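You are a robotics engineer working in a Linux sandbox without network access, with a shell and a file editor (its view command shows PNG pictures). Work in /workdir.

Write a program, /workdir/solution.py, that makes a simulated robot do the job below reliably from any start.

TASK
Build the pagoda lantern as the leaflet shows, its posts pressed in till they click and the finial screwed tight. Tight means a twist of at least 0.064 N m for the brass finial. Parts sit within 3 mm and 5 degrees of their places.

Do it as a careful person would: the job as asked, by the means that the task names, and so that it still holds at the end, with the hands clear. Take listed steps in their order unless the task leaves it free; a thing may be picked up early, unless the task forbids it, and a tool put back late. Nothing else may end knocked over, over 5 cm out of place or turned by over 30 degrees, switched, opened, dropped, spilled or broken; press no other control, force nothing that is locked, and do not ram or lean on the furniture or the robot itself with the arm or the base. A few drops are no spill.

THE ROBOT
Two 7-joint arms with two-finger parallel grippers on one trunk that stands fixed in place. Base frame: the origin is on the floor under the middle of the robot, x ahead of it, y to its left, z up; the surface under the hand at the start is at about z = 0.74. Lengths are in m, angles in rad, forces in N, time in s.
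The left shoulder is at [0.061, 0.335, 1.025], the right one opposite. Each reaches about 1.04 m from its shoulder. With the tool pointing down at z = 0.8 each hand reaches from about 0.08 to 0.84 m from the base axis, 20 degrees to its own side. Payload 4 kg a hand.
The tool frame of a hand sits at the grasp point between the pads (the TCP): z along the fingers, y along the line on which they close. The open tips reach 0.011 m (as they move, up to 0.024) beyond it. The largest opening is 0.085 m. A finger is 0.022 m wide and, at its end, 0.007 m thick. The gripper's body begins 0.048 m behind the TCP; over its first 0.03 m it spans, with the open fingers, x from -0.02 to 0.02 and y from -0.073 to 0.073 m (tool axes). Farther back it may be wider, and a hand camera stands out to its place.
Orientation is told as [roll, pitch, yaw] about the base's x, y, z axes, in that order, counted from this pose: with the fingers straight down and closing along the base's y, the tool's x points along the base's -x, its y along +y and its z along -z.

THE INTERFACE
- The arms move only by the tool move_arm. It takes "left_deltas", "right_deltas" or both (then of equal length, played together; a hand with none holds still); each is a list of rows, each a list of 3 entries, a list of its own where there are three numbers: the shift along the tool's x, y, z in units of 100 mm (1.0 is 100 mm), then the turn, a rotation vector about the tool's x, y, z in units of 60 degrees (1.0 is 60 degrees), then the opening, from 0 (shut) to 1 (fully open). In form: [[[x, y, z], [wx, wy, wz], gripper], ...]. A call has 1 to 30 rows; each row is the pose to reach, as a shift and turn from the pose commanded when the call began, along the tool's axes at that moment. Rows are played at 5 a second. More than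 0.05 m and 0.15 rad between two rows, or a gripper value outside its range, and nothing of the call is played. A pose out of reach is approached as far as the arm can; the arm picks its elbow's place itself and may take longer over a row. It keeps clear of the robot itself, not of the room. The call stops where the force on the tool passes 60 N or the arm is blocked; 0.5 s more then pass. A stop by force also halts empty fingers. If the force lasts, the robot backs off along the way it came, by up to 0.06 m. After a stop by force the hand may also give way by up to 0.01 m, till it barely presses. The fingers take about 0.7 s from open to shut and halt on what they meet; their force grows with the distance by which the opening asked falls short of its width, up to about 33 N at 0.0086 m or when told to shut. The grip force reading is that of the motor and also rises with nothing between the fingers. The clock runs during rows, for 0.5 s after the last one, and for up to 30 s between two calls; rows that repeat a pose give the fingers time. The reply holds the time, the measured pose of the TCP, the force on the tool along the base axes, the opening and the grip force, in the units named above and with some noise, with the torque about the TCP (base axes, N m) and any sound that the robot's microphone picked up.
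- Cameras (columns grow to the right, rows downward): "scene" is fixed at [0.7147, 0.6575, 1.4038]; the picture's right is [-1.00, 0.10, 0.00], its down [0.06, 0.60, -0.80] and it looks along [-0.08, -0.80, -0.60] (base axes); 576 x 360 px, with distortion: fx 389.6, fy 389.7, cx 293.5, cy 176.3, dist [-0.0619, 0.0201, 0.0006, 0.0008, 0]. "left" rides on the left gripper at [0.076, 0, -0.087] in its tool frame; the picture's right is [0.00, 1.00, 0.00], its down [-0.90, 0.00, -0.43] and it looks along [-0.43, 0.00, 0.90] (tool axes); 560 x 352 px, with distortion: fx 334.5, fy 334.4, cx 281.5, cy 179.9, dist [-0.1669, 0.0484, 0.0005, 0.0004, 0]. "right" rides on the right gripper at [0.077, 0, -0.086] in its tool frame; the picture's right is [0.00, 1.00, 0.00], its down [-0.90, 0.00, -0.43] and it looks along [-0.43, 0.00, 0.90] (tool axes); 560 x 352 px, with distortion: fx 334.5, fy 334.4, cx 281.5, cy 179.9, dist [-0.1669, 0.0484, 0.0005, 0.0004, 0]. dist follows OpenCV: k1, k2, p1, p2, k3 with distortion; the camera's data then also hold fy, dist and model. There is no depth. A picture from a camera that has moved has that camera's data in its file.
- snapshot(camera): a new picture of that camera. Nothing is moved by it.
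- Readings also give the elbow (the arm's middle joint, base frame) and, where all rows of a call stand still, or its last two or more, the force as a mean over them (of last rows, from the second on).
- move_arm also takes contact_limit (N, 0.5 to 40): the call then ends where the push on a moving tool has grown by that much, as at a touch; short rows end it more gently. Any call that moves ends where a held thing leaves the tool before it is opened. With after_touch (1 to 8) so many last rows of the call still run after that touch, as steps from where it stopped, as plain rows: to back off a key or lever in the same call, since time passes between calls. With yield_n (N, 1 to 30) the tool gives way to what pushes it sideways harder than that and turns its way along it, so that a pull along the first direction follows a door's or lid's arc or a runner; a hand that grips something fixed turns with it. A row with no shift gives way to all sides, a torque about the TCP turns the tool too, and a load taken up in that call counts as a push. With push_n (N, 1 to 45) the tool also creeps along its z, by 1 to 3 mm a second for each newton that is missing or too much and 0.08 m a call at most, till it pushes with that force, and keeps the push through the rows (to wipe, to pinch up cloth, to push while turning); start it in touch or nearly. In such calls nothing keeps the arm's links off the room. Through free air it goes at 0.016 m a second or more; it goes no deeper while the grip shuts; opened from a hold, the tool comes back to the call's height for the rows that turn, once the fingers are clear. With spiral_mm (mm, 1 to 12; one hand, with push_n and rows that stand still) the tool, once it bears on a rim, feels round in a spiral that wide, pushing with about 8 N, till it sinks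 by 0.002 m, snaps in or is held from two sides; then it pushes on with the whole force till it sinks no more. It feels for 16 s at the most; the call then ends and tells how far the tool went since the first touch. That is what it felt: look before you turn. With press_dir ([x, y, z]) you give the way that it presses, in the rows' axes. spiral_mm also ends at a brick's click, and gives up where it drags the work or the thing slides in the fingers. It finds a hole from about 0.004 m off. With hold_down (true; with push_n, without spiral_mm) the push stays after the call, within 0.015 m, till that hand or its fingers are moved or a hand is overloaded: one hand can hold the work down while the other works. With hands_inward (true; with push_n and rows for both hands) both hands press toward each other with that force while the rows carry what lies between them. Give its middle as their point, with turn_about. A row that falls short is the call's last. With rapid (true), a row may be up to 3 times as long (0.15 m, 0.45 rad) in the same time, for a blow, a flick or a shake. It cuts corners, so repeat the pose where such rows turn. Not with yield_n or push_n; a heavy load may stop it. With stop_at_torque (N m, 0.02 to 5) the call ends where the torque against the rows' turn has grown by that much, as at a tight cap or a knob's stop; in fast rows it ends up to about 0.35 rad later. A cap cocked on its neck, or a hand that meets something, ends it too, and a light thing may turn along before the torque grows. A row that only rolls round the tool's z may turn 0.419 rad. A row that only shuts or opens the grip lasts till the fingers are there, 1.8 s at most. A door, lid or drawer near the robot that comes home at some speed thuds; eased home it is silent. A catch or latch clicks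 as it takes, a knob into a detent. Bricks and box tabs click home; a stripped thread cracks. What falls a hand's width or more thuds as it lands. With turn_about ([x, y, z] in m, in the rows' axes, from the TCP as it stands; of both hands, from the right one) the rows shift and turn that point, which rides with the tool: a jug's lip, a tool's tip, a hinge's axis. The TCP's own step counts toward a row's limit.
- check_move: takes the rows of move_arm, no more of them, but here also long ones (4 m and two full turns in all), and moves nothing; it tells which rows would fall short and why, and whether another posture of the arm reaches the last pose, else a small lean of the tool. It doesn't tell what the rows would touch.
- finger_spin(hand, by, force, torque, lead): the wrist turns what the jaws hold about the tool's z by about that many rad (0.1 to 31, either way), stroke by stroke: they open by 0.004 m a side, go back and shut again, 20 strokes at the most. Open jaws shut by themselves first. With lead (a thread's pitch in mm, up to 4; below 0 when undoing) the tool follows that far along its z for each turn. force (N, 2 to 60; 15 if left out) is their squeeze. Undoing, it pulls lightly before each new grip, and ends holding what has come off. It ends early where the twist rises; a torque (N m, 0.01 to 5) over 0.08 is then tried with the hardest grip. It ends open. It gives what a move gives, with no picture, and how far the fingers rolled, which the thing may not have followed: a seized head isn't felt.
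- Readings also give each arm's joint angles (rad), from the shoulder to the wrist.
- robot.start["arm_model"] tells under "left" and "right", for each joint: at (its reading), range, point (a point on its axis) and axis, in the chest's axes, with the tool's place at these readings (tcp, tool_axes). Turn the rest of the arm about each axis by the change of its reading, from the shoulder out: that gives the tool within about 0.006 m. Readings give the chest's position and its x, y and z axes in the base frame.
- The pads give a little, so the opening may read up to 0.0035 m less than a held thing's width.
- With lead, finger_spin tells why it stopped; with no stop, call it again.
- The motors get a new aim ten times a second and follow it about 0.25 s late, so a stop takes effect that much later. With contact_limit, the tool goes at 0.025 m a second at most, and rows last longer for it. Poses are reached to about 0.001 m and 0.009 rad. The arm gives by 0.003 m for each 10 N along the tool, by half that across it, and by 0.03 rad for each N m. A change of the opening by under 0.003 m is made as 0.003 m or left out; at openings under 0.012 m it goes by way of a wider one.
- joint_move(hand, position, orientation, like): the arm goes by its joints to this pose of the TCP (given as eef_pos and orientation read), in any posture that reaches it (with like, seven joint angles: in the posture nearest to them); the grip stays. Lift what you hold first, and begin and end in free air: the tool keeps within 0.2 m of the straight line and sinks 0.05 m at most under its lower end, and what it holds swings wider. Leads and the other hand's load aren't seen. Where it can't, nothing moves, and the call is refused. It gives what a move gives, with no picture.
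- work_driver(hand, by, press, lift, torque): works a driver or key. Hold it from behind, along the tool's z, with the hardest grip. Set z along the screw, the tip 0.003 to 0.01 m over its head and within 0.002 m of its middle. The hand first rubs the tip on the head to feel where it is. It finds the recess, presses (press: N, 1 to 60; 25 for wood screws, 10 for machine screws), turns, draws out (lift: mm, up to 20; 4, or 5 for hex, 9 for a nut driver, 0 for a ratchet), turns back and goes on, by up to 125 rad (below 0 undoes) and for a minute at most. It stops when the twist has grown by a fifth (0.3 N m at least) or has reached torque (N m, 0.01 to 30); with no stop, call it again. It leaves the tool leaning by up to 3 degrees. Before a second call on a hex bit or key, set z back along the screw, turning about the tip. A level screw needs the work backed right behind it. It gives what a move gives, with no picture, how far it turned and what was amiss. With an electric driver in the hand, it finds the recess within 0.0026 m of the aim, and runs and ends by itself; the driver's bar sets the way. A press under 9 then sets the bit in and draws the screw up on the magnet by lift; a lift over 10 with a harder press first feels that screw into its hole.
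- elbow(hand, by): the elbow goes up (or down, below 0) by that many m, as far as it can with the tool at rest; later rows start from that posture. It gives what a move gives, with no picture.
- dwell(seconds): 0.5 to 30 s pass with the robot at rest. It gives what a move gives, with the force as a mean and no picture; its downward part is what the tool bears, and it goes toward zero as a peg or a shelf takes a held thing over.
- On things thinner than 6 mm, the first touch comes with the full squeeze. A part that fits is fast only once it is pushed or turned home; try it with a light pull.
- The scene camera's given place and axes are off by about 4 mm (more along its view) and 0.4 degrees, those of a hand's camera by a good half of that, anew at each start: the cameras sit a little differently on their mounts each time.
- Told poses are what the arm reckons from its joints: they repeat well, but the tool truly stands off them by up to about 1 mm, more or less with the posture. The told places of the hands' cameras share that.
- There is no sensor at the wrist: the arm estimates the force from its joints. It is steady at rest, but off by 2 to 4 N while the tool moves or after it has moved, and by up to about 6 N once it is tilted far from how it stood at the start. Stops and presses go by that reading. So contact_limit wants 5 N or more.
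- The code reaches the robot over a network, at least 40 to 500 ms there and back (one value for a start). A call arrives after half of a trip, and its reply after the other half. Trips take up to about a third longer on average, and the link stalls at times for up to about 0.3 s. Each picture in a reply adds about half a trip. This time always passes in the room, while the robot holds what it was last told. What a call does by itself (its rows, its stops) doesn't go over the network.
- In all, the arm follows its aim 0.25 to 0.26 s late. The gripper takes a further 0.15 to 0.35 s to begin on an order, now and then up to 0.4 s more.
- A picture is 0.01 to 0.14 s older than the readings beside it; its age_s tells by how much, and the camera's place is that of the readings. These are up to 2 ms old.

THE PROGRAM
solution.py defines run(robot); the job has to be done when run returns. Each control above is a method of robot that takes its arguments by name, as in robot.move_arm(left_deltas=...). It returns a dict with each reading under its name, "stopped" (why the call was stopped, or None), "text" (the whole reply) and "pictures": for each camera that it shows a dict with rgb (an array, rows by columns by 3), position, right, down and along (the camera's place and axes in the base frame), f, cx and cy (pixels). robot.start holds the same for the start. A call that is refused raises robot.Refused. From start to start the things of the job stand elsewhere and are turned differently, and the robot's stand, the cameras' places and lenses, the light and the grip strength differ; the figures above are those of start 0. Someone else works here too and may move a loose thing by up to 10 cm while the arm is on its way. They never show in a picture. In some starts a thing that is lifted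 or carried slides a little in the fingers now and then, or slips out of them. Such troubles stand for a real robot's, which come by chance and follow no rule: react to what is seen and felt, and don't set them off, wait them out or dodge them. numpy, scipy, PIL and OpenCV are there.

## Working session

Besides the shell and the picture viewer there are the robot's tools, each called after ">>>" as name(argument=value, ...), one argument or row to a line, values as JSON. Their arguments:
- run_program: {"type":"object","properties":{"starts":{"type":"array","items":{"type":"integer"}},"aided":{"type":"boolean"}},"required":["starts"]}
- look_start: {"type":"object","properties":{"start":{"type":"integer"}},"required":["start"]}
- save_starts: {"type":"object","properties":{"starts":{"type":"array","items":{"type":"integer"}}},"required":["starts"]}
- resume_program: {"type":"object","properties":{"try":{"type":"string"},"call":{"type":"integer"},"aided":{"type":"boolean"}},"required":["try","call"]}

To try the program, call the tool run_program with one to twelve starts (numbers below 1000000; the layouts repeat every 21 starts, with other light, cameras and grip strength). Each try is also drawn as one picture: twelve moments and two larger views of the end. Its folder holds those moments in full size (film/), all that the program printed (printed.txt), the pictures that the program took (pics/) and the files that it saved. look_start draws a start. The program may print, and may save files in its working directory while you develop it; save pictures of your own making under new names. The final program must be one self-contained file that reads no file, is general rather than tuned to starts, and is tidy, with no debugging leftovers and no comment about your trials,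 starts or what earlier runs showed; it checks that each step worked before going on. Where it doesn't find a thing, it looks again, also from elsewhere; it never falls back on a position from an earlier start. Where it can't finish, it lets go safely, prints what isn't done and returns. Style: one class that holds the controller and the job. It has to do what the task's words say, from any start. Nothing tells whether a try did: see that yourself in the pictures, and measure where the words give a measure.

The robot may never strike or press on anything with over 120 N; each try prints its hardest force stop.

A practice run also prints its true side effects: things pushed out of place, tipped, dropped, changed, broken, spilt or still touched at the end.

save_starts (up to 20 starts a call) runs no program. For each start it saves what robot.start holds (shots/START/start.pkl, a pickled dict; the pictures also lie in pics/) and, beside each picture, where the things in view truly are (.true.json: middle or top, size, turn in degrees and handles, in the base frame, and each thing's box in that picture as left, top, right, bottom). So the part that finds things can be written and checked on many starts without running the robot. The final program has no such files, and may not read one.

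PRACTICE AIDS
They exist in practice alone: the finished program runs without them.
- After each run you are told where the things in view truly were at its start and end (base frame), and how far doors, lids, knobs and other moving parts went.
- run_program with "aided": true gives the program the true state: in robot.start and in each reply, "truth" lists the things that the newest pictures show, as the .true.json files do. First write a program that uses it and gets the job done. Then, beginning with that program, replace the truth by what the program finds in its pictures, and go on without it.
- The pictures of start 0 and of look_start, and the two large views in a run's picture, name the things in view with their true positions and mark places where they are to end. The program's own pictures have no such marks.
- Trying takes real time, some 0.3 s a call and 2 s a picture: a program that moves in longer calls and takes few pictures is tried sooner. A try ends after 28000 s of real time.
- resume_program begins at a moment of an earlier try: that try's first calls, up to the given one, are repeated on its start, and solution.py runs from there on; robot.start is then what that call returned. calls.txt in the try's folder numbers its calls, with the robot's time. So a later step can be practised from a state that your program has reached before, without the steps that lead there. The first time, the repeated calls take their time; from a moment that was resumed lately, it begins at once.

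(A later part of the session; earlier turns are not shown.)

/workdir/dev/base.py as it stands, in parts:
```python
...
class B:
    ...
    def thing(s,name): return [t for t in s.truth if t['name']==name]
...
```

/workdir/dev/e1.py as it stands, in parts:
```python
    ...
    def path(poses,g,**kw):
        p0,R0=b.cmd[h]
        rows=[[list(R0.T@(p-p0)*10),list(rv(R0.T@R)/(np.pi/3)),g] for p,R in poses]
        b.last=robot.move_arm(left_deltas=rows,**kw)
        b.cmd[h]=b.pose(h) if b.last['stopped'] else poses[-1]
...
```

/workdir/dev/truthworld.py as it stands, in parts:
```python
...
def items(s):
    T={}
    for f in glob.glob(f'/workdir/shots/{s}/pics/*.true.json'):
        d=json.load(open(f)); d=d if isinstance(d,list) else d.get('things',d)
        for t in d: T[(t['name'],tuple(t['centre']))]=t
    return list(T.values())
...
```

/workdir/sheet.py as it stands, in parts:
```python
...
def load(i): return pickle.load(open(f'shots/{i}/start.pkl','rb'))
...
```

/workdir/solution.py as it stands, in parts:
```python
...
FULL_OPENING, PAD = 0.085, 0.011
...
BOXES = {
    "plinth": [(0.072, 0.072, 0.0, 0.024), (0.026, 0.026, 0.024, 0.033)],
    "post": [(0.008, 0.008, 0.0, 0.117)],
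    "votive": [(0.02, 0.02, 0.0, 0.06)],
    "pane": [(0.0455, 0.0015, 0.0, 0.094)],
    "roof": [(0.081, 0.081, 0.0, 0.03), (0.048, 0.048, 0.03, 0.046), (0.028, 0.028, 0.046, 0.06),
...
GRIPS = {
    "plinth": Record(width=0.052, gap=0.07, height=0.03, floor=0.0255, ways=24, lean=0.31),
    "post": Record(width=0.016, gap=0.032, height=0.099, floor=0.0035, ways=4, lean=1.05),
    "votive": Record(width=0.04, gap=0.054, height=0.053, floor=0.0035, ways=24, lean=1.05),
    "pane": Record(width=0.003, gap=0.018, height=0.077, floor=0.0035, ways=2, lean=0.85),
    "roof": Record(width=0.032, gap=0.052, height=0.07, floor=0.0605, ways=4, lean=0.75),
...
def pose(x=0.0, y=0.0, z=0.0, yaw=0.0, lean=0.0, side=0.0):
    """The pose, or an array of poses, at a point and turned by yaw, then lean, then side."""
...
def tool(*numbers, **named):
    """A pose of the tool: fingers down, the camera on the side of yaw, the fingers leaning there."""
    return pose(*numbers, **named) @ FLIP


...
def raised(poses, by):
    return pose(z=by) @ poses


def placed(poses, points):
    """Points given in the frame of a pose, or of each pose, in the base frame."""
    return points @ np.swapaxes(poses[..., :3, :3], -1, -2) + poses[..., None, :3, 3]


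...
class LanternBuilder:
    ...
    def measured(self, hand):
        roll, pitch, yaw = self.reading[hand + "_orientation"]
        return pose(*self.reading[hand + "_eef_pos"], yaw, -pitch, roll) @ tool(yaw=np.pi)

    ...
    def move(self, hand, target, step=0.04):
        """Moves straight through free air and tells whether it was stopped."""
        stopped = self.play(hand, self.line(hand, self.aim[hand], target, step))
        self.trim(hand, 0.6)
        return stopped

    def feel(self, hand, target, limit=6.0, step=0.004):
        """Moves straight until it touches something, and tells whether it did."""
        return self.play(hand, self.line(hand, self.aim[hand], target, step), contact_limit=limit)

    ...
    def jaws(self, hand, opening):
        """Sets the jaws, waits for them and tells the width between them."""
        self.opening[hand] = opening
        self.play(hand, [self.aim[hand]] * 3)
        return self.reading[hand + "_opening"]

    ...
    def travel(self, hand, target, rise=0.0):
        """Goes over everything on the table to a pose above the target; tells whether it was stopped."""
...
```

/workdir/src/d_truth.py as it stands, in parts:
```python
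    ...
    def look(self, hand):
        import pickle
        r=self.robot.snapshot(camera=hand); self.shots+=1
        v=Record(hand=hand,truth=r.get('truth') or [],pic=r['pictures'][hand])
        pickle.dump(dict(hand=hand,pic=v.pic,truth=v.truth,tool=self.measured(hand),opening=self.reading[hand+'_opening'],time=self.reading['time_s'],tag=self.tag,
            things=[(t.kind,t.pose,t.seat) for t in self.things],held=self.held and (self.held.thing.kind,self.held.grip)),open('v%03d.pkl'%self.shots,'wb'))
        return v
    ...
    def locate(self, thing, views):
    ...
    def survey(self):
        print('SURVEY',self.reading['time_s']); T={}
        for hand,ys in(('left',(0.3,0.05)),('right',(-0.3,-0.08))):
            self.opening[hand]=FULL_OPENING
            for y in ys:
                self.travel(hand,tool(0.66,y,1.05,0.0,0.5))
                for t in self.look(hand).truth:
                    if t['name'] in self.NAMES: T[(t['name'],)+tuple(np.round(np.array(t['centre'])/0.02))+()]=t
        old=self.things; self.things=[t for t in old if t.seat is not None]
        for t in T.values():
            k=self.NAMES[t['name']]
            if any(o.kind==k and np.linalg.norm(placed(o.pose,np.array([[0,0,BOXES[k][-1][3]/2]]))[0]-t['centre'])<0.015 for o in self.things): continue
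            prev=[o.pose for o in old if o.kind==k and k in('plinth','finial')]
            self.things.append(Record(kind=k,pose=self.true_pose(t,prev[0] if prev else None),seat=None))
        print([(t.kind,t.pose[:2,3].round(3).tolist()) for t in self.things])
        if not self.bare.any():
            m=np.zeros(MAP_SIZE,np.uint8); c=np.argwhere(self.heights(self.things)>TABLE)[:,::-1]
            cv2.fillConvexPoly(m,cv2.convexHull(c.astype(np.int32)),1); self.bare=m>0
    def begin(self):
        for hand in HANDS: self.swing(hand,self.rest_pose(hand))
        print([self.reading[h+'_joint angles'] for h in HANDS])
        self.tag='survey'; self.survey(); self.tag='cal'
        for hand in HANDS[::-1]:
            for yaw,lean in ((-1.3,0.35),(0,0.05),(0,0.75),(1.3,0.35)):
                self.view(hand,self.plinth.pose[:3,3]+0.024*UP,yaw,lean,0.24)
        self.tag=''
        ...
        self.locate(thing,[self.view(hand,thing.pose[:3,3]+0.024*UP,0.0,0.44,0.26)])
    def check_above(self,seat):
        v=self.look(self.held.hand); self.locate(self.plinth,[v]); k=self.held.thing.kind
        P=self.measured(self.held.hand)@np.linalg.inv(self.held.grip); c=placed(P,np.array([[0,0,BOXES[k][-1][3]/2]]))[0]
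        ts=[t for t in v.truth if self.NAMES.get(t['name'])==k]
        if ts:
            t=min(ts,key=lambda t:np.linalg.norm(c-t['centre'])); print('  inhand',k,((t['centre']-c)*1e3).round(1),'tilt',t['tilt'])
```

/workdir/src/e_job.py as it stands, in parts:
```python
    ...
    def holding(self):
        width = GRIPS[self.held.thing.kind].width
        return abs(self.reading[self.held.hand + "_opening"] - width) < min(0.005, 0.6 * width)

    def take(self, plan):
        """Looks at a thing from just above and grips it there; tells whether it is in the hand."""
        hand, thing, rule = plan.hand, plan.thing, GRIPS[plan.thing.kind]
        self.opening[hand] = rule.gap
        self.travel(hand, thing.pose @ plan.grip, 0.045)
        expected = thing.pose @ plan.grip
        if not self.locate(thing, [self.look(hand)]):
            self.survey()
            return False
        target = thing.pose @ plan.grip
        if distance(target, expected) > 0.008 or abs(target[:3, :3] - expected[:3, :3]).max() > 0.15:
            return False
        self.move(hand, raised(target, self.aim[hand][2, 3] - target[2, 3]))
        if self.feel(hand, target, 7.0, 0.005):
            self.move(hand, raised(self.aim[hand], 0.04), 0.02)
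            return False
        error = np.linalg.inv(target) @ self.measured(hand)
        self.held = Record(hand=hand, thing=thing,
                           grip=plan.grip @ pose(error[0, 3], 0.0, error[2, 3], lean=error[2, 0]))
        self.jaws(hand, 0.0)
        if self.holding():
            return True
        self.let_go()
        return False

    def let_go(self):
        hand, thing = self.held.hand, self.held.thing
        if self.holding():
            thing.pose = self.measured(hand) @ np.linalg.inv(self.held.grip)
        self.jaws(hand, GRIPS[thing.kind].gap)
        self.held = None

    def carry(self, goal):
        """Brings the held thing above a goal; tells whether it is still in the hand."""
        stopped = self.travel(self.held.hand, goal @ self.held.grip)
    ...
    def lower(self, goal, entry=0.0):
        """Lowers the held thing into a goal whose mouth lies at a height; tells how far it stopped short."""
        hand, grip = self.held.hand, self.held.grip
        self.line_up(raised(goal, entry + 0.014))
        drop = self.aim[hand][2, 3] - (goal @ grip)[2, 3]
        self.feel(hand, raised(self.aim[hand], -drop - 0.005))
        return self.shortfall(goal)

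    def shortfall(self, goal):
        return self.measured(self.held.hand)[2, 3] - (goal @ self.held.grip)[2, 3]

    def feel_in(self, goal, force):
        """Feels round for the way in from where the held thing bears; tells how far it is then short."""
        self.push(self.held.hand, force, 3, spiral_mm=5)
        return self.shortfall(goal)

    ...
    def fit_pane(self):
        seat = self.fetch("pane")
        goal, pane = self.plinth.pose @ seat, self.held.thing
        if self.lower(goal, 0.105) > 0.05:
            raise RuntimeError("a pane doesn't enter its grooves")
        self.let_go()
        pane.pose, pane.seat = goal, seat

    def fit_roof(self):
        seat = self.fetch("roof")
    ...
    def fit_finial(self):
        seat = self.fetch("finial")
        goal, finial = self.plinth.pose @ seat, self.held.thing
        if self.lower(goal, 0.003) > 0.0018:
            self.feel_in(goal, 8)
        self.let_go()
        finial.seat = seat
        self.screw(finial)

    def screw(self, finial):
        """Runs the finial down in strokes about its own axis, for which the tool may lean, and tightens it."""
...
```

```bash
cd /workdir; cat > dev/vmont.py <<'E'
import cv2,numpy as np,sys,pickle
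# vmont.py out scale cols files.pkl...
out=sys.argv[1]; sc=float(sys.argv[2]); cols=int(sys.argv[3]); ims=[]
for f in sys.argv[4:]:
    v=pickle.load(open(f,'rb')); im=v['pic']['rgb'][:,:,::-1].copy()
    im=cv2.resize(im,None,fx=sc,fy=sc,interpolation=cv2.INTER_CUBIC if sc>=1 else cv2.INTER_AREA)
    cv2.putText(im,f.split('/')[-2][-8:]+' '+f.split('/')[-1][:-4]+' '+v['hand'][0]+' '+str(v.get('tag','')),(5,16),0,0.5,(0,0,255),1); ims.append(im)
while len(ims)%cols: ims.append(np.zeros_like(ims[0]))
cv2.imwrite(out,np.vstack([np.hstack(ims[i:i+cols]) for i in range(0,len(ims),cols)]))
E
python3 dev/vmont.py view/a.png 1 3 runs/016_start4/v00[1-9].pkl runs/016_start4/v01[0-2].pkl; python3 dev/vmont.py view/b.png 1 3 runs/016_start4/v01[3-9].pkl runs/016_start4/v02[0-4].pkl;  python3 dev/vmont.py view/c.png 1 3 runs/016_start4/v02[5-9].pkl runs/016_start4/v03[0-6].pkl; python3 dev/vmont.py view/d.png 1 3 runs/016_start4/v03[7-9].pkl runs/016_start4/v04*.pkl
```

```text
(no output)
```

View /workdir/view/a.png

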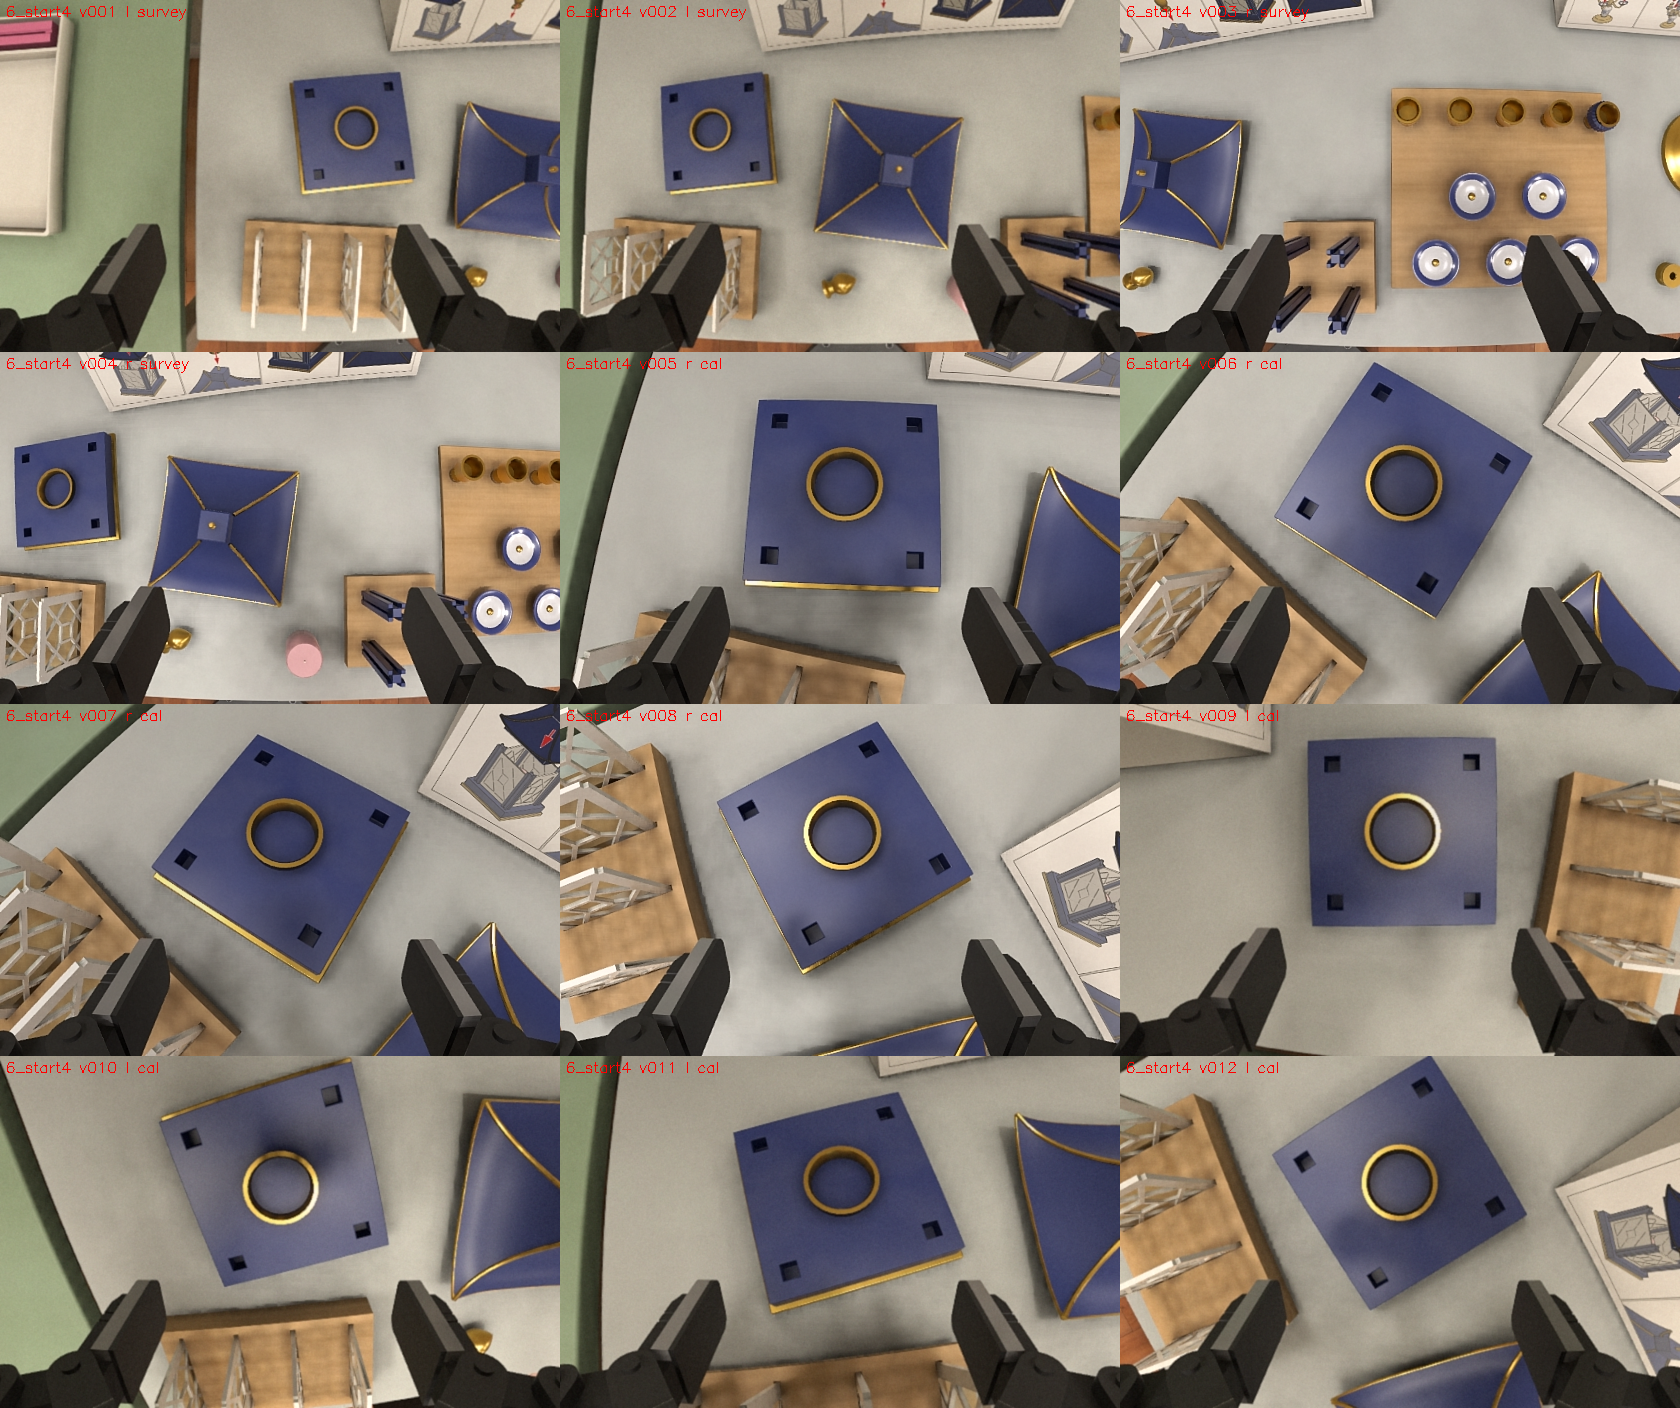

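View /workdir/view/c.png

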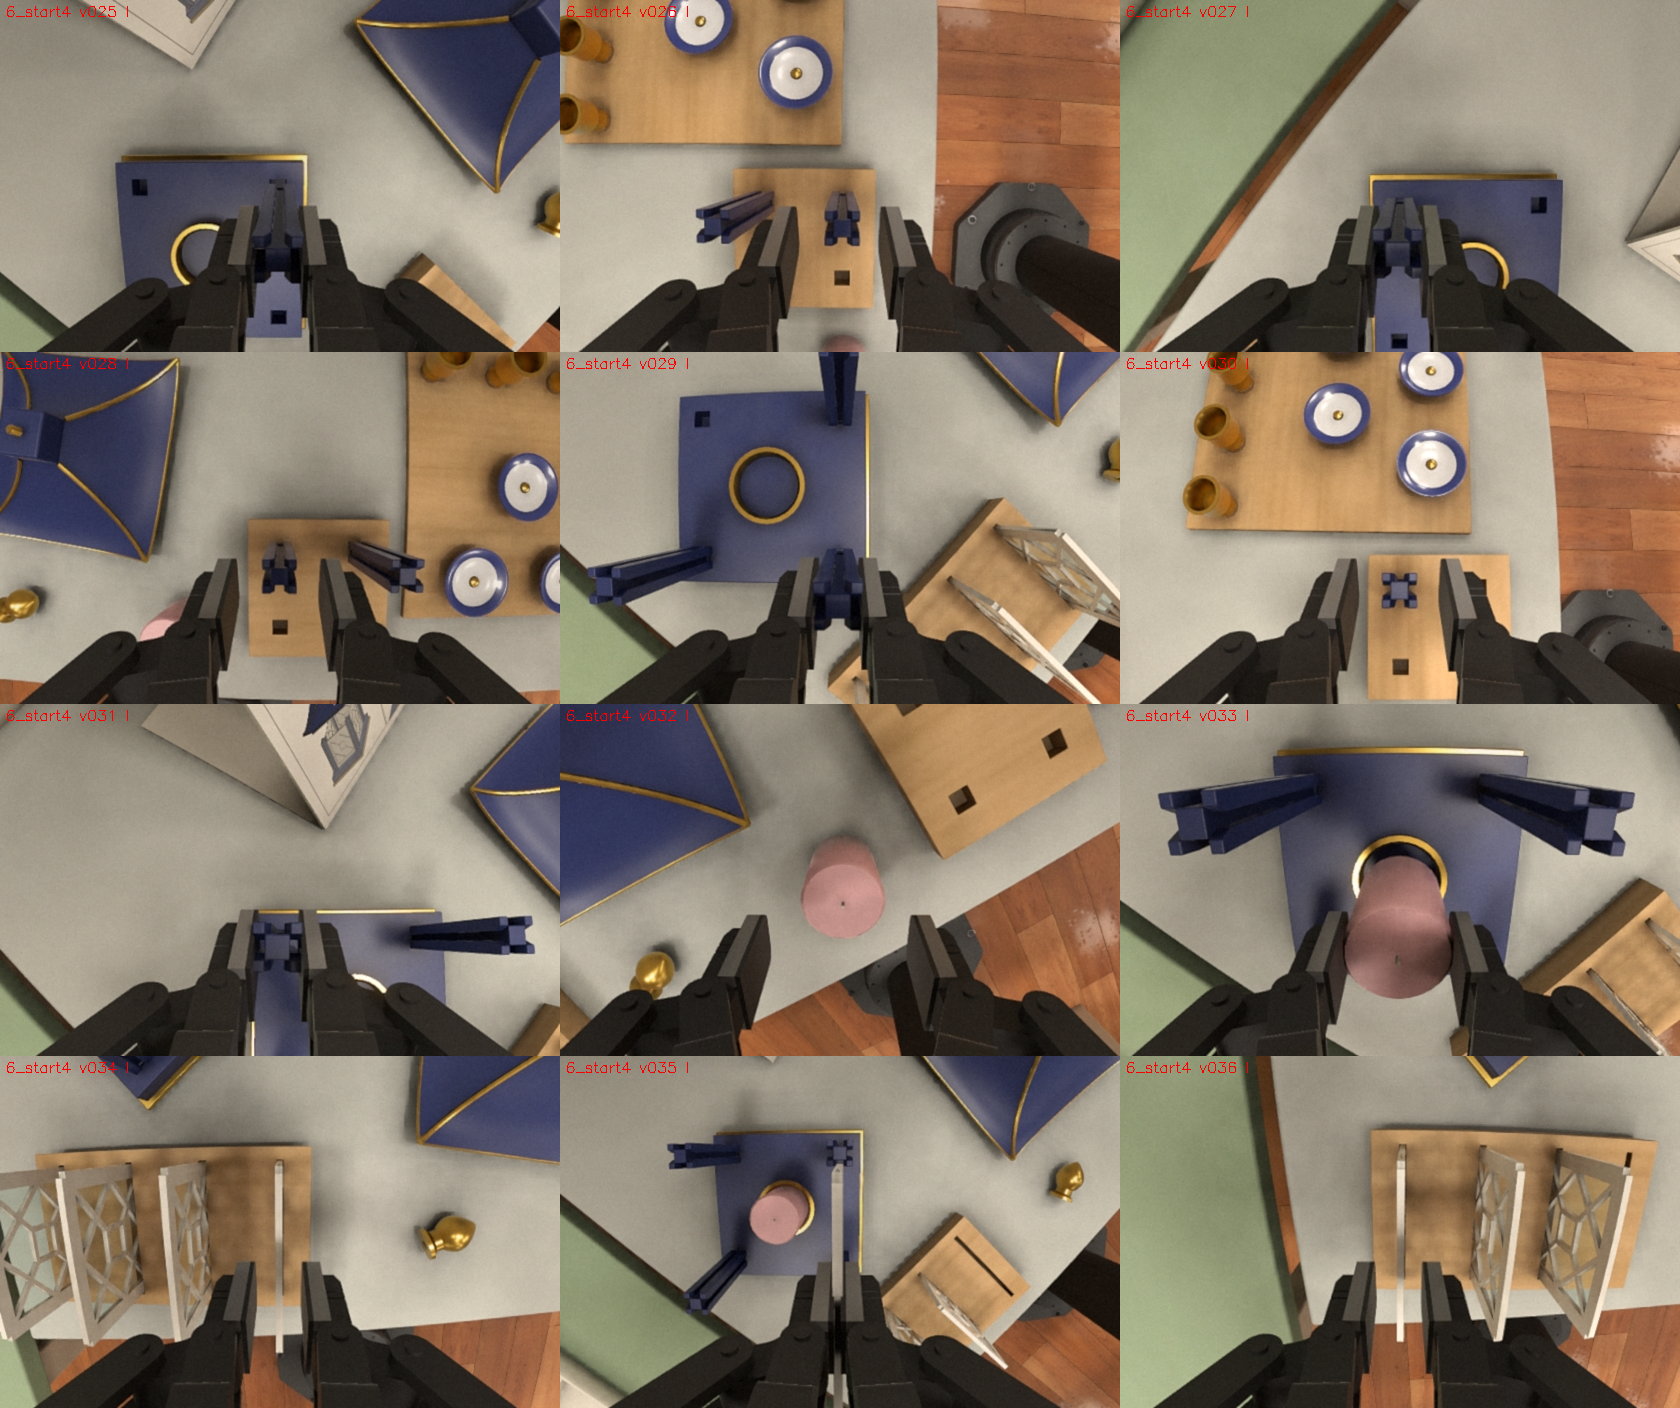

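View /workdir/view/d.png

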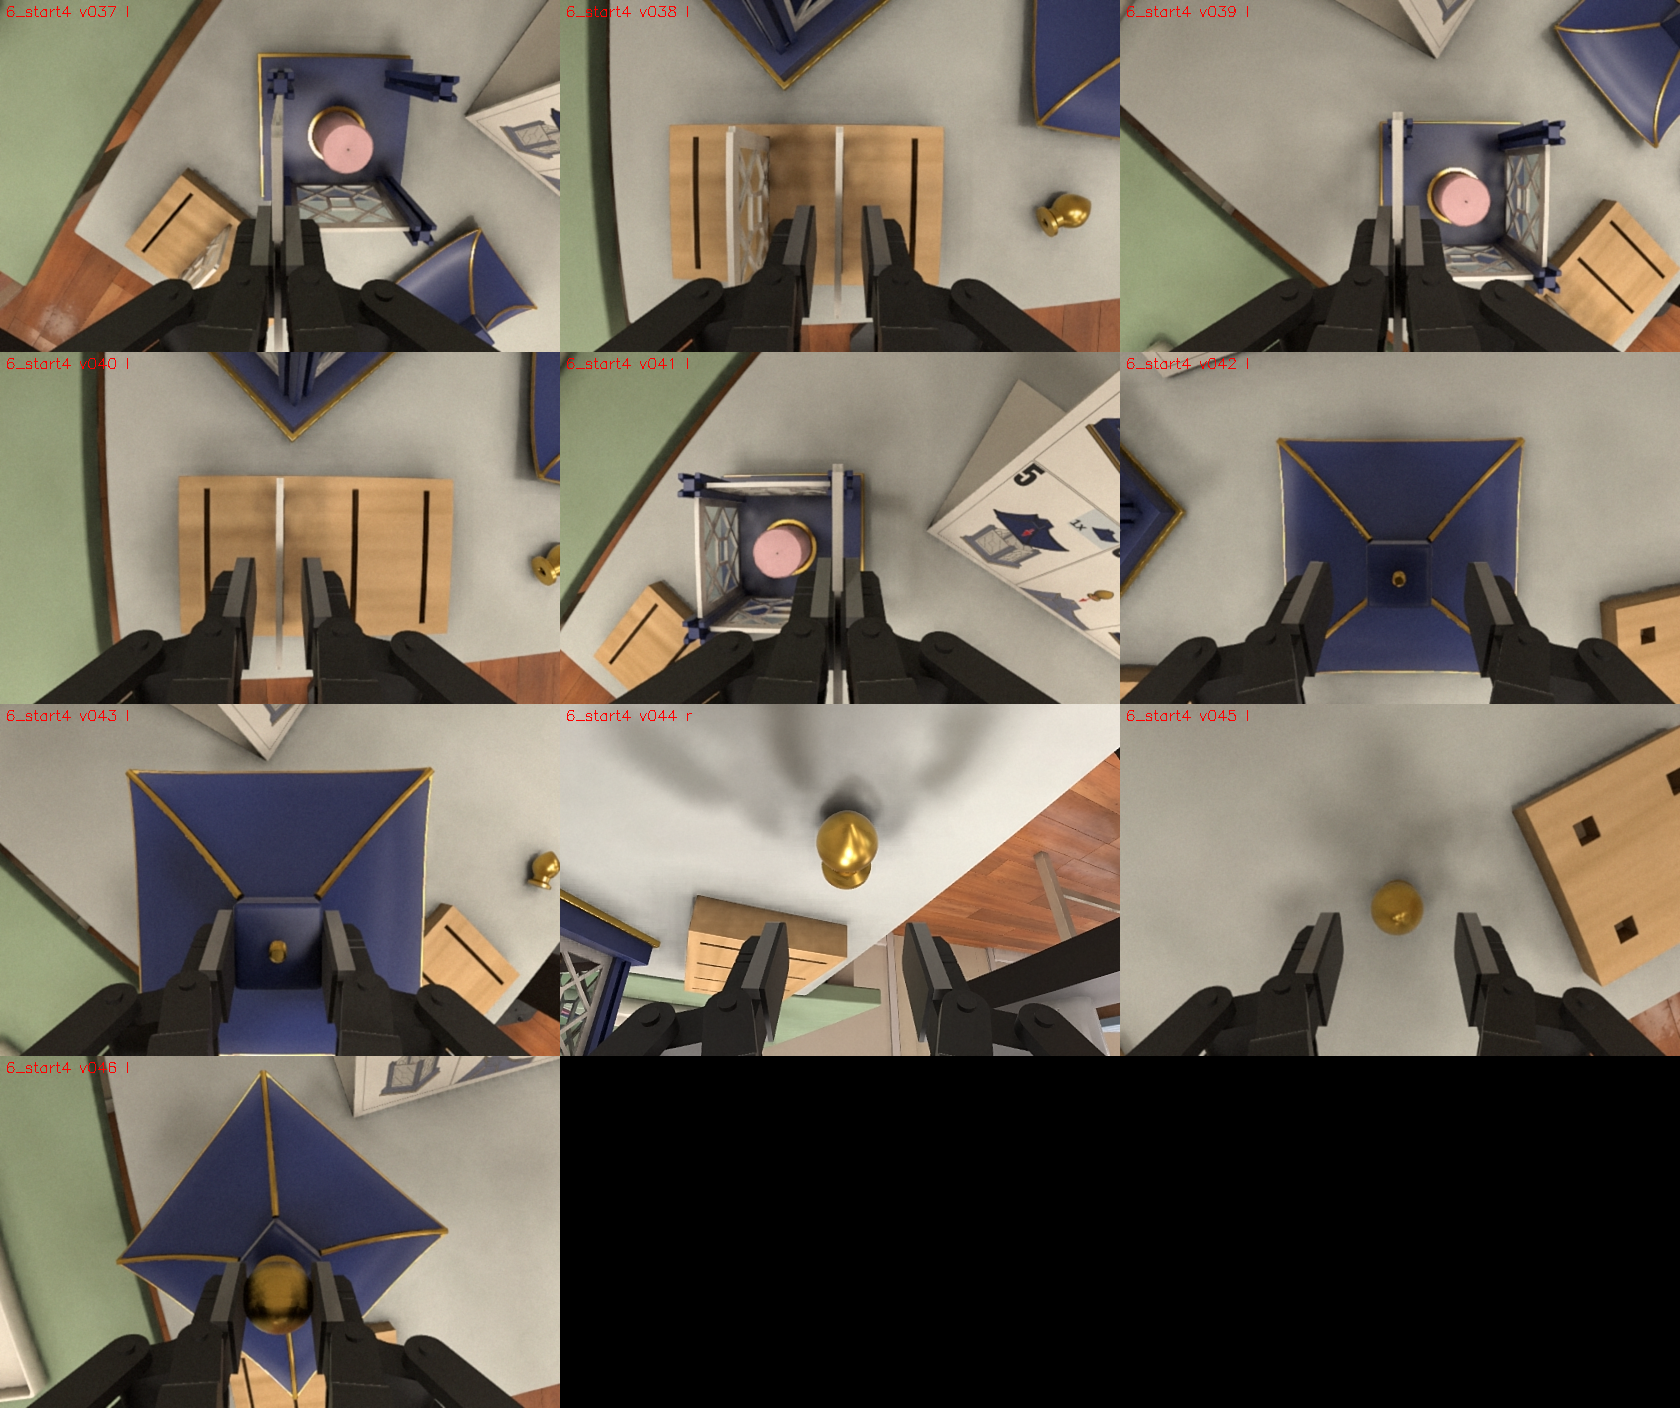

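```bash
cd /workdir; python3 - <<'E'
import sys; sys.path.insert(0,'dev')
from truthworld import *
import collections
D=collections.defaultdict(list)
for s in range(20):
    for t in items(s): D[t['name']].append((s,t))
for n,l in D.items():
    c=np.array([t['centre'] for s,t in l]); print(n,len(l),l[0][1]['size'],'x',c[:,0].min(),c[:,0].max(),'y',c[:,1].min(),c[:,1].max(),'z',c[:,2].min(),c[:,2].max())
print(items(0)[0])
E
sed -n 1,200p runs/016_start4/printed.txt | cut -c1-220 | head -70
```

```text
lantern plinth 20 [0.144, 0.144, 0.033] x 0.59 0.765 y -0.106 0.21 z 0.756 0.756
fretwork pane 80 [0.091, 0.003, 0.094] x 0.569 0.689 y 0.02 0.408 z 0.793 0.793
pink votive 20 [0.04, 0.04, 0.06] x 0.569 0.874 y -0.103 0.334 z 0.77 0.77
pagoda roof 20 [0.16, 0.16, 0.089] x 0.713 0.836 y -0.302 -0.008 z 0.784 0.784
grooved post 80 [0.016, 0.016, 0.117] x 0.538 0.695 y -0.381 -0.05 z 0.808 0.808
brass finial 20 [0.027, 0.027, 0.04] x 0.515 0.817 y -0.285 0.242 z 0.754 0.754
drip pan 42 [0.056, 0.053, 0.01] x 0.61 0.738 y -0.575 -0.288 z 0.765 0.765
post block 20 [0.11, 0.11, 0.022] x 0.569 0.661 y -0.348 -0.083 z 0.751 0.751
pane block 17 [0.19, 0.11, 0.026] x 0.572 0.645 y 0.095 0.327 z 0.753 0.753
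{'name': 'lantern plinth', 'centre': [0.663, -0.011, 0.756], 'size': [0.144, 0.144, 0.033], 'yaw': -179.0, 'tilt': 0, 'foot_top_z': [0.74, 0.773], 'box': [123, 153, 255, 265]}
[[-0.344, 0.239, -0.037, 1.658, -0.058, 1.054, 0.335], [-0.353, 0.239, -0.047, 1.658, -0.056, 1.051, 0.333]]
SURVEY 14.4
[('plinth', [0.765, 0.21]), ('pane', [0.599, 0.325]), ('pane', [0.596, 0.275]), ('pane', [0.593, 0.225]), ('pane', [0.59, 0.175]), ('votive', [0.569, -0.103]), ('roof', [0.713, -0.008]), ('post', [0.572, -0.182]), ('post
  84.2 take plinth left True cost 0.0 [0.763, 0.211, 0.788, -0.419, 0.2, -0.0] op 0.0522 q [0.305, 1.091, 0.422, 0.953, -0.518, 0.993, 0.538]
  NOT THERE plinth [0.764 0.21  0.756] [([0.792, 0.262, 0.756], 0)]
SURVEY 96.0
[('plinth', [0.792, 0.262]), ('pane', [0.599, 0.325]), ('pane', [0.596, 0.275]), ('pane', [0.593, 0.225]), ('pane', [0.59, 0.175]), ('votive', [0.569, -0.103]), ('roof', [0.713, -0.008]), ('post', [0.572, -0.182]), ('pos
 117.4 take plinth left False cost 0.0 [0.5, 0.452, 1.03, 0.0, 0.2, -0.0] op 0.0847 q [0.309, 0.288, 0.824, 1.677, -0.344, 1.105, 0.607]
 137.1 take plinth left True cost 0.0 [0.79, 0.262, 0.788, -0.192, 0.2, 0.0] op 0.0522 q [0.272, 1.159, 0.574, 0.836, -0.632, 1.08, 0.386]
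 156.5 take plinth left True cost 0.0 [0.776, 0.237, 0.788, -0.244, 0.2, 0.0] op 0.0500 q [0.305, 1.124, 0.52, 0.908, -0.585, 1.03, 0.407]
 164.4 bring_plinth_into_reach [0.778 0.252 0.74 ] 0.68
 181.6 take post left True cost 0.5 [0.572, -0.178, 0.862, -1.553, 0.3, -0.0] op 0.0159 q [0.728, 1.011, 0.126, 0.859, -0.377, 1.105, 1.019]
  inhand post [0.3 0.3 1.7] tilt 0
 192.7 lower short -0.5 [0.768, 0.185, 0.864, -0.889, 0.307, 0.005] q [0.202, 0.995, 0.243, 0.895, -0.476, 1.086, 0.984]
 203.4 call move_arm ['heard: snap']
 203.4 push 15 F [-4.2, 1.3, 14.5]
 204.7 press height -1.2 ['heard: snap']
 216.7 take post left True cost 1.1 [0.573, -0.237, 0.861, -1.553, 0.4, -0.0] op 0.0159 q [0.728, 1.087, 0.049, 0.724, -0.391, 1.087, 0.988]
  inhand post [ 0.1  0.1 -1. ] tilt 0
 228.8 lower short 0.8 [0.781, 0.319, 0.864, 0.68, 0.407, 0.003] q [0.447, 1.033, 0.771, 1.033, -0.45, 0.944, -0.553]
 240.6 push 15 F [0.2, 0.2, 14.5]
 242.6 call move_arm ['heard: snap']
 242.6 push 25 F [-6.8, 0.7, 25.5]
 243.9 press height -1.3 ['heard: snap']
 256.5 take post left True cost 1.2 [0.627, -0.181, 0.861, 0.017, 0.4, -0.0] op 0.0159 q [1.035, 1.129, 0.63, 0.721, -0.309, 1.1, -0.731]
  inhand post [ 0.3 -0.1 -0.3] tilt 0
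 265.8 lower short 11.3 [0.706, 0.264, 0.876, -0.894, 0.395, 0.003] q [-0.063, 0.794, -0.031, 1.307, -0.394, 0.836, 1.173]
 269.3 call move_arm ['the left tool went since the first touch: [-0.0009, -0.0003, -0.0119]', 'heard: snap', 'stopped in row 3 (left hand): it sank and bears again, or is held from two sides; the commanded pose is now t
 269.3 push 12 F [-0.6, 0.1, 0.5]
 269.3 feel_in short -0.7
 285.0 take post left True cost 2.6 [0.633, -0.233, 0.86, -1.553, 0.6, -0.0] op 0.0159 q [0.531, 1.166, -0.241, 0.672, -0.316, 0.974, 1.096]
  inhand post [-1.1  0.6 -1.7] tilt 0
 298.9 lower short 1.5 [0.844, 0.252, 0.864, -0.882, 0.6, -0.004] q [-0.129, 1.115, -0.138, 0.761, -0.449, 0.963, 1.176]
 310.2 call move_arm ['heard: snap']
 310.2 push 15 F [-4.8, 0.9, 13.7]
 312.3 press height -1.1 ['heard: snap']
 325.7 take votive left True cost 2.1 [0.568, -0.102, 0.805, -0.559, 0.1, -0.0] op 0.0400 q [0.81, 1.007, 0.232, 1.026, -0.208, 1.035, -0.031]
  inhand votive [ 0.1 -0.1 -0.7] tilt 0
 338.2 lower short 0.3 [0.778, 0.253, 0.829, -0.888, 0.099, 0.0] q [0.094, 1.183, 0.091, 0.534, -0.161, 1.361, 0.853]
 349.6 take pane left True cost 0.3 [0.587, 0.175, 0.836, -0.052, 0.2, -0.0] op 0.0033 q [0.501, 0.674, 0.291, 1.672, -0.223, 0.627, -0.068]
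  inhand pane [-0.2  0.2 -1. ] tilt 0
 361.7 lower short 1.0 [0.738, 0.223, 0.854, -0.894, 0.203, 0.004] q [0.098, 0.963, 0.017, 0.956, -0.176, 1.084, 0.876]
 372.9 take pane left True cost 0.3 [0.598, 0.325, 0.836, -0.052, 0.1, -0.0] op 0.0033 q [0.154, 0.695, 0.244, 1.595, -0.234, 0.78, 0.241]
  inhand pane [-0.8  0.1 -0.7] tilt 0
 386.8 lower short 0.2 [0.747, 0.29, 0.855, 0.679, 0.099, 0.0] q [0.239, 1.047, 0.454, 0.805, -0.342, 1.272, -0.602]
 397.7 take pane left True cost 2.3 [0.588, 0.225, 0.835, -0.052, 0.4, -0.0] op 0.0033 q [0.38, 0.592, 0.206, 1.927, -0.176, 0.243, -0.012]
  inhand pane [-0.2 -0.3 -1.2] tilt 0
 414.0 lower short 0.7 [0.815, 0.287, 0.853, -0.892, 0.4, 0.0] q [-0.127, 1.115, -0.173, 0.702, -0.19, 1.105, 1.028]
 425.4 take pane left True cost 2.4 [0.591, 0.275, 0.835, -0.052, 0.4, -0.0] op 0.0033 q [0.222, 0.581, 0.15, 1.944, -0.253, 0.23, 0.176]
  inhand pane [ 0.  -0.4 -0.8] tilt 0
 439.8 lower short 0.2 [0.806, 0.211, 0.853, 0.683, 0.4, -0.005] q [0.459, 1.131, 0.576, 0.73, -0.225, 1.101, -0.86]
 450.4 take roof left True cost 0.7 [0.708, -0.007, 0.826, -0.14, 0.4, -0.0] op 0.0318 q [0.677, 0.965, 0.295, 1.134, -0.134, 0.696, -0.319]
  inhand roof [ 0.5 -0.3 -0.7] tilt 0
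 459.6 lower short 0.6 [0.777, 0.256, 0.946, -0.892, 0.398, 0.0] q [-0.08, 0.915, -0.136, 0.827, -0.218, 1.162, 0.963]
 480.3 take finial right True cost 9.5 [0.581, 0.042, 0.77, -1.204, -0.584, -0.0] op 0.0266 q [0.086, 1.182, -0.611, 1.127, -0.035, 0.922, -1.532]
 492.8 lower short 1.6 [0.646, -0.089, 0.772, 1.966, 0.9, 0.002] q [-0.276, 1.653, -1.477, 0.745, 0.649, 1.435, 1.621]
 494.8 put_aside finial -> True [ 0.64  -0.076  0.742] up 1.00
 514.8 take finial left True cost 0.3 [0.637, -0.074, 0.774, -0.476, 0.3, -0.0] op 0.0263 q [0.632, 1.004, 0.007, 1.18, 0.063, 0.658, -0.197]
  inhand finial [ 0.2  0.5 -0.7] tilt 0
 527.2 lower short 1.2 [0.776, 0.252, 0.98, -0.189, 0.298, -0.005] q [0.086, 0.85, -0.016, 0.806, -0.023, 1.189, 0.099]
 543.3 call move_arm ['stopped in row 16 (left hand): the torque grew by the amount asked; the commanded pose is now the measured one']
 552.4 call move_arm ['stopped in row 5 (left hand): the torque grew by the amount asked; the commanded pose is now the measured one']
 646.5 call move_arm ['stopped in row 3 (left hand): the torque grew by the amount asked; the commanded pose is now the measured one']
 678.7 call move_arm ['stopped in row 5 (left hand): the torque grew by the amount asked; the commanded pose is now the measured one']
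 750.7 call move_arm ['stopped in row 6 (left hand): the torque grew by the amount asked; the commanded pose is now the measured one']
 782.0 call move_arm ['stopped in row 6 (left hand): the torque grew by the amount asked; the commanded pose is now the measured one']
 797.9 call finger_spin ['fingers rolled: 0.035', 'strokes: 2', 'stopped: the twist at the wrist rose to the torque asked for']
 810.2 call finger_spin ['fingers rolled: 0.017', 'strokes: 2', 'stopped: the twist at the wrist rose to the torque asked for']
```

View /workdir/view/b.png

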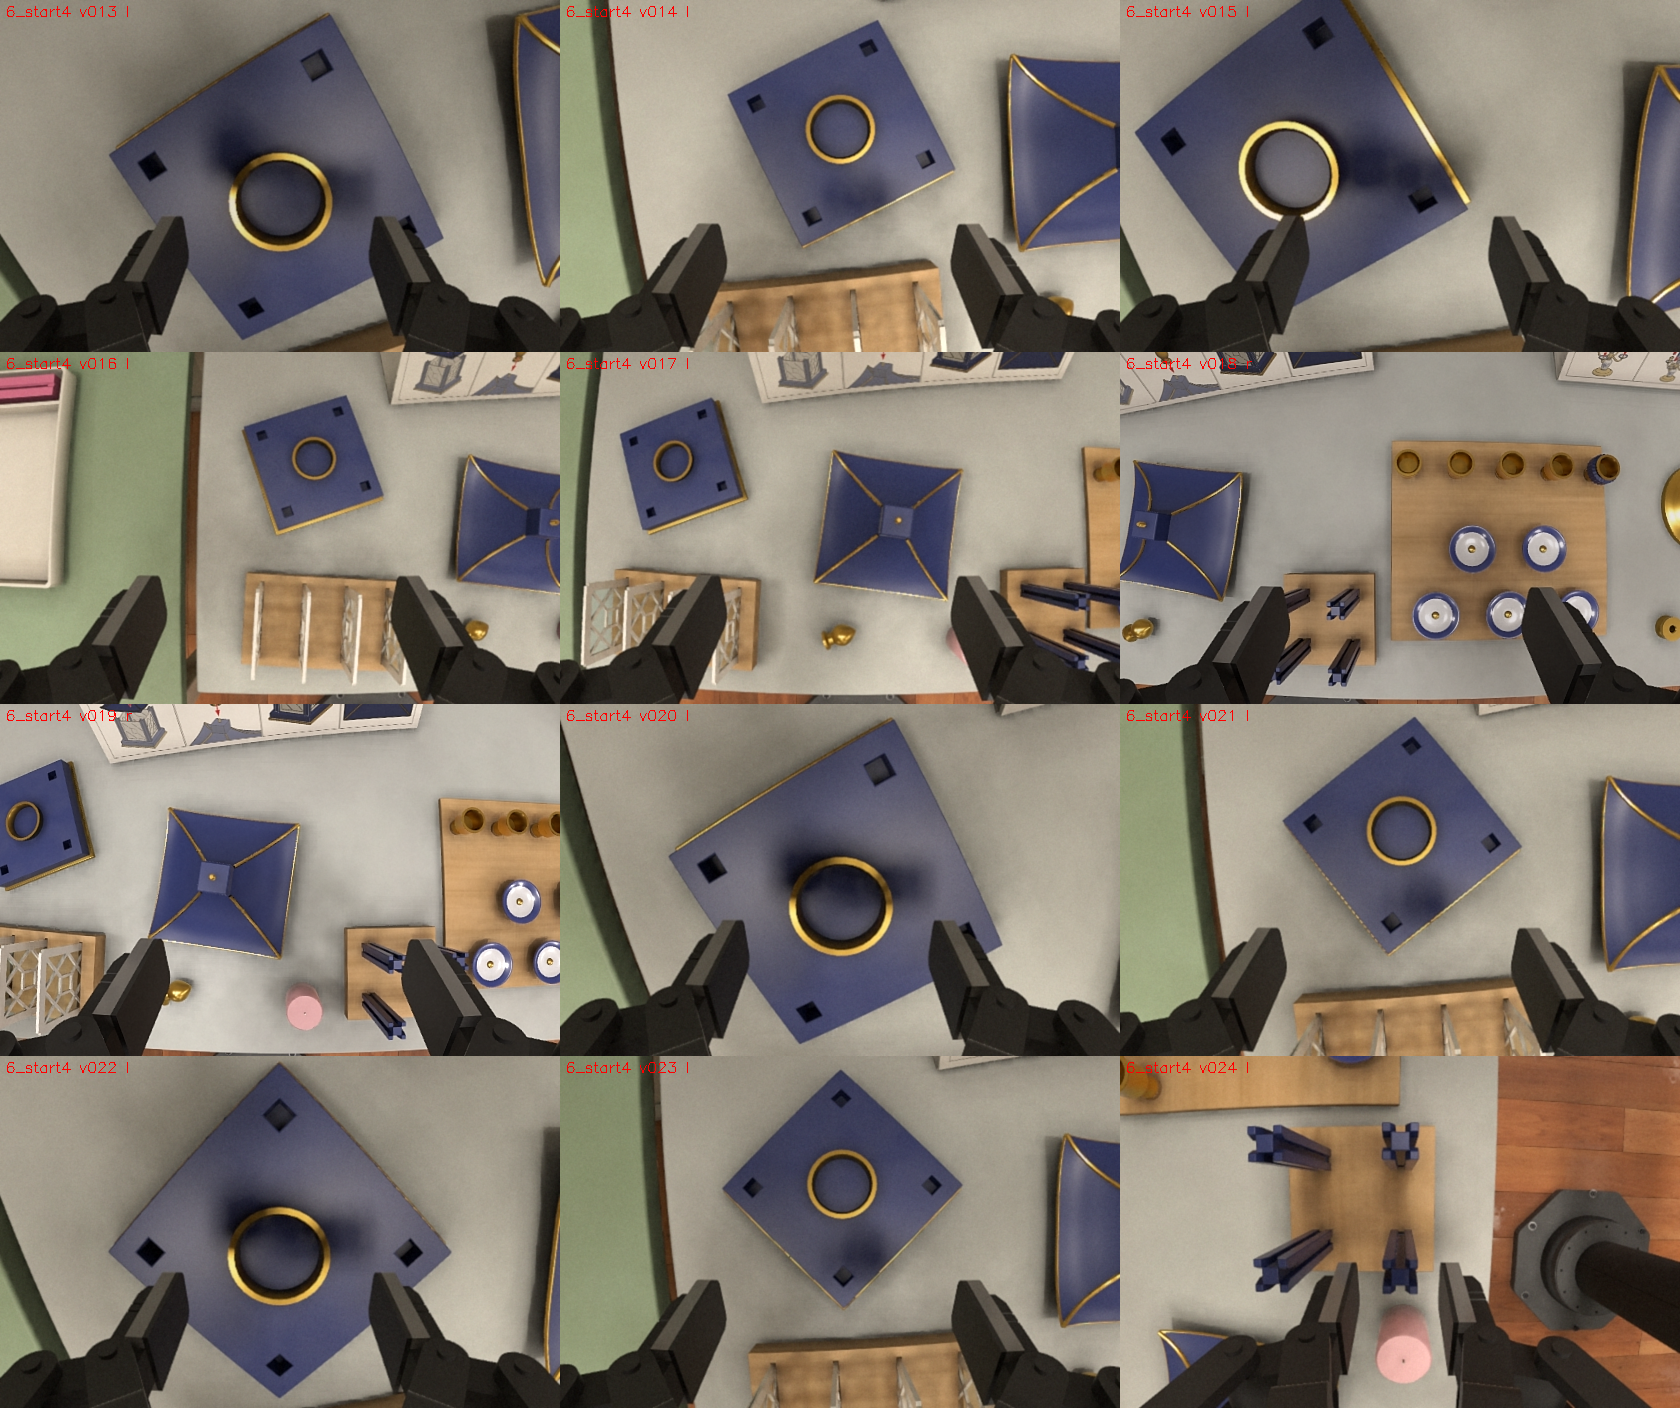

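```bash
cd /workdir; sed -n 28,56p runs/016_start4/calls.txt | cut -c1-260
```

```text
28 67.2 s snapshot
29 70.9 s move_arm
30 71.1 s snapshot
31 78.2 s move_arm
32 78.4 s snapshot
33 79.5 s move_arm
34 82.0 s move_arm
35 84.2 s move_arm
36 85.2 s move_arm
37 86.7 s move_arm
38 87.6 s move_arm
39 89.3 s move_arm
40 91.9 s move_arm
41 92.1 s snapshot
42 96.0 s move_arm
43 96.3 s snapshot
44 100.3 s move_arm
45 100.6 s snapshot
46 104.2 s move_arm
47 104.4 s snapshot
48 109.3 s move_arm
49 110.4 s move_arm
50 113.7 s move_arm
51 114.0 s snapshot
52 117.4 s move_arm
53 117.6 s snapshot
54 125.6 s move_arm
55 130.7 s move_arm
56 130.9 s snapshot
```

```bash
cd /workdir; python3 - <<'E'
s=open('src/d_truth.py').read()
s=s.replace("""        for hand,ys in(('left',(0.3,0.05)),('right',(-0.3,-0.08))):
            self.opening[hand]=FULL_OPENING
            for y in ys:
                self.travel(hand,tool(0.66,y,1.05,0.0,0.5))""","""        for hand,sign in(('left',1),('right',-1)):
            self.opening[hand]=FULL_OPENING
            for x,y in ((0.54,0.28),(0.68,0.17),(0.54,0.06)):
                self.travel(hand,tool(x,sign*y,1.08,0.0,0.5))""")
s=s.replace("print([(t.kind,t.pose[:2,3].round(3).tolist()) for t in self.things])","")
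s=s.replace("((-1.3,0.35),(0,0.05),(0,0.75),(1.3,0.35))","((-1.3,0.15),(0,0.8),(1.3,0.15))")
s=s[:s.index("    def check_above")]+'''    def check_above(self,seat):
        self.tag='above'; v=self.look(self.held.hand); self.locate(self.plinth,[v]); self.inhand(v); self.tag=''
    def inhand(self,v):
        k=self.held.thing.kind; T=self.measured(self.held.hand)
        P=T@np.linalg.inv(self.held.grip); c=placed(P,np.array([[0,0,BOXES[k][-1][3]/2]]))[0]
        ts=[t for t in v.truth if self.NAMES.get(t['name'])==k]
        if ts:
            t=min(ts,key=lambda t:np.linalg.norm(c-t['centre'])); d=(t['centre']-c)*1e3
            print('  inhand',self.tag,k,d.round(1),'tilt',t['tilt'],'SLID' if np.linalg.norm(d)>2.5 or t['tilt']>1 else '')
    def extra(self,hand,tag):
        self.tag=tag; v=self.look(hand)
        if self.held and self.held.hand==hand: self.inhand(v)
        self.tag=''
'''
open('src/d_truth.py','w').write(s)
s=open('src/e_job.py').read()
s=s.replace("""        if self.lower(goal, 0.105) > 0.05:
            raise""","""        if self.lower(goal, 0.105) > 0.05:
            self.extra(self.held.hand,'stuck')
            self.feel_in(goal, 6)
            self.feel(self.held.hand, raised(self.aim[self.held.hand], -self.shortfall(goal) - 0.005))
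        if self.shortfall(goal) > 0.05:
            raise""")
s=s.replace("""        drop = self.aim[hand][2, 3]""","""        self.extra(hand,'lined')
        drop = self.aim[hand][2, 3]""")
s=s.replace("""        self.jaws(hand, 0.0)
        if self.holding():
""","""        self.jaws(hand, 0.0)
        self.extra(hand,'gripped')
        if self.holding():
""")
s=s.replace("""        self.jaws(hand, GRIPS[thing.kind].gap)
        self.held = None
""","""        self.jaws(hand, GRIPS[thing.kind].gap)
        self.held = None
        self.move(hand, raised(self.aim[hand], 0.045), 0.02)
        self.extra(hand,'left')
""")
s=s.replace("""        self.screw(finial)
""","")
open('/tmp/e_job_data.py','w').write(s)
E
cat src/{a_head,b_arm,c_plan,d_truth}.py /tmp/e_job_data.py dev/log.py > solution.py; python3 -c "import solution"
```

```text
(no output)
```

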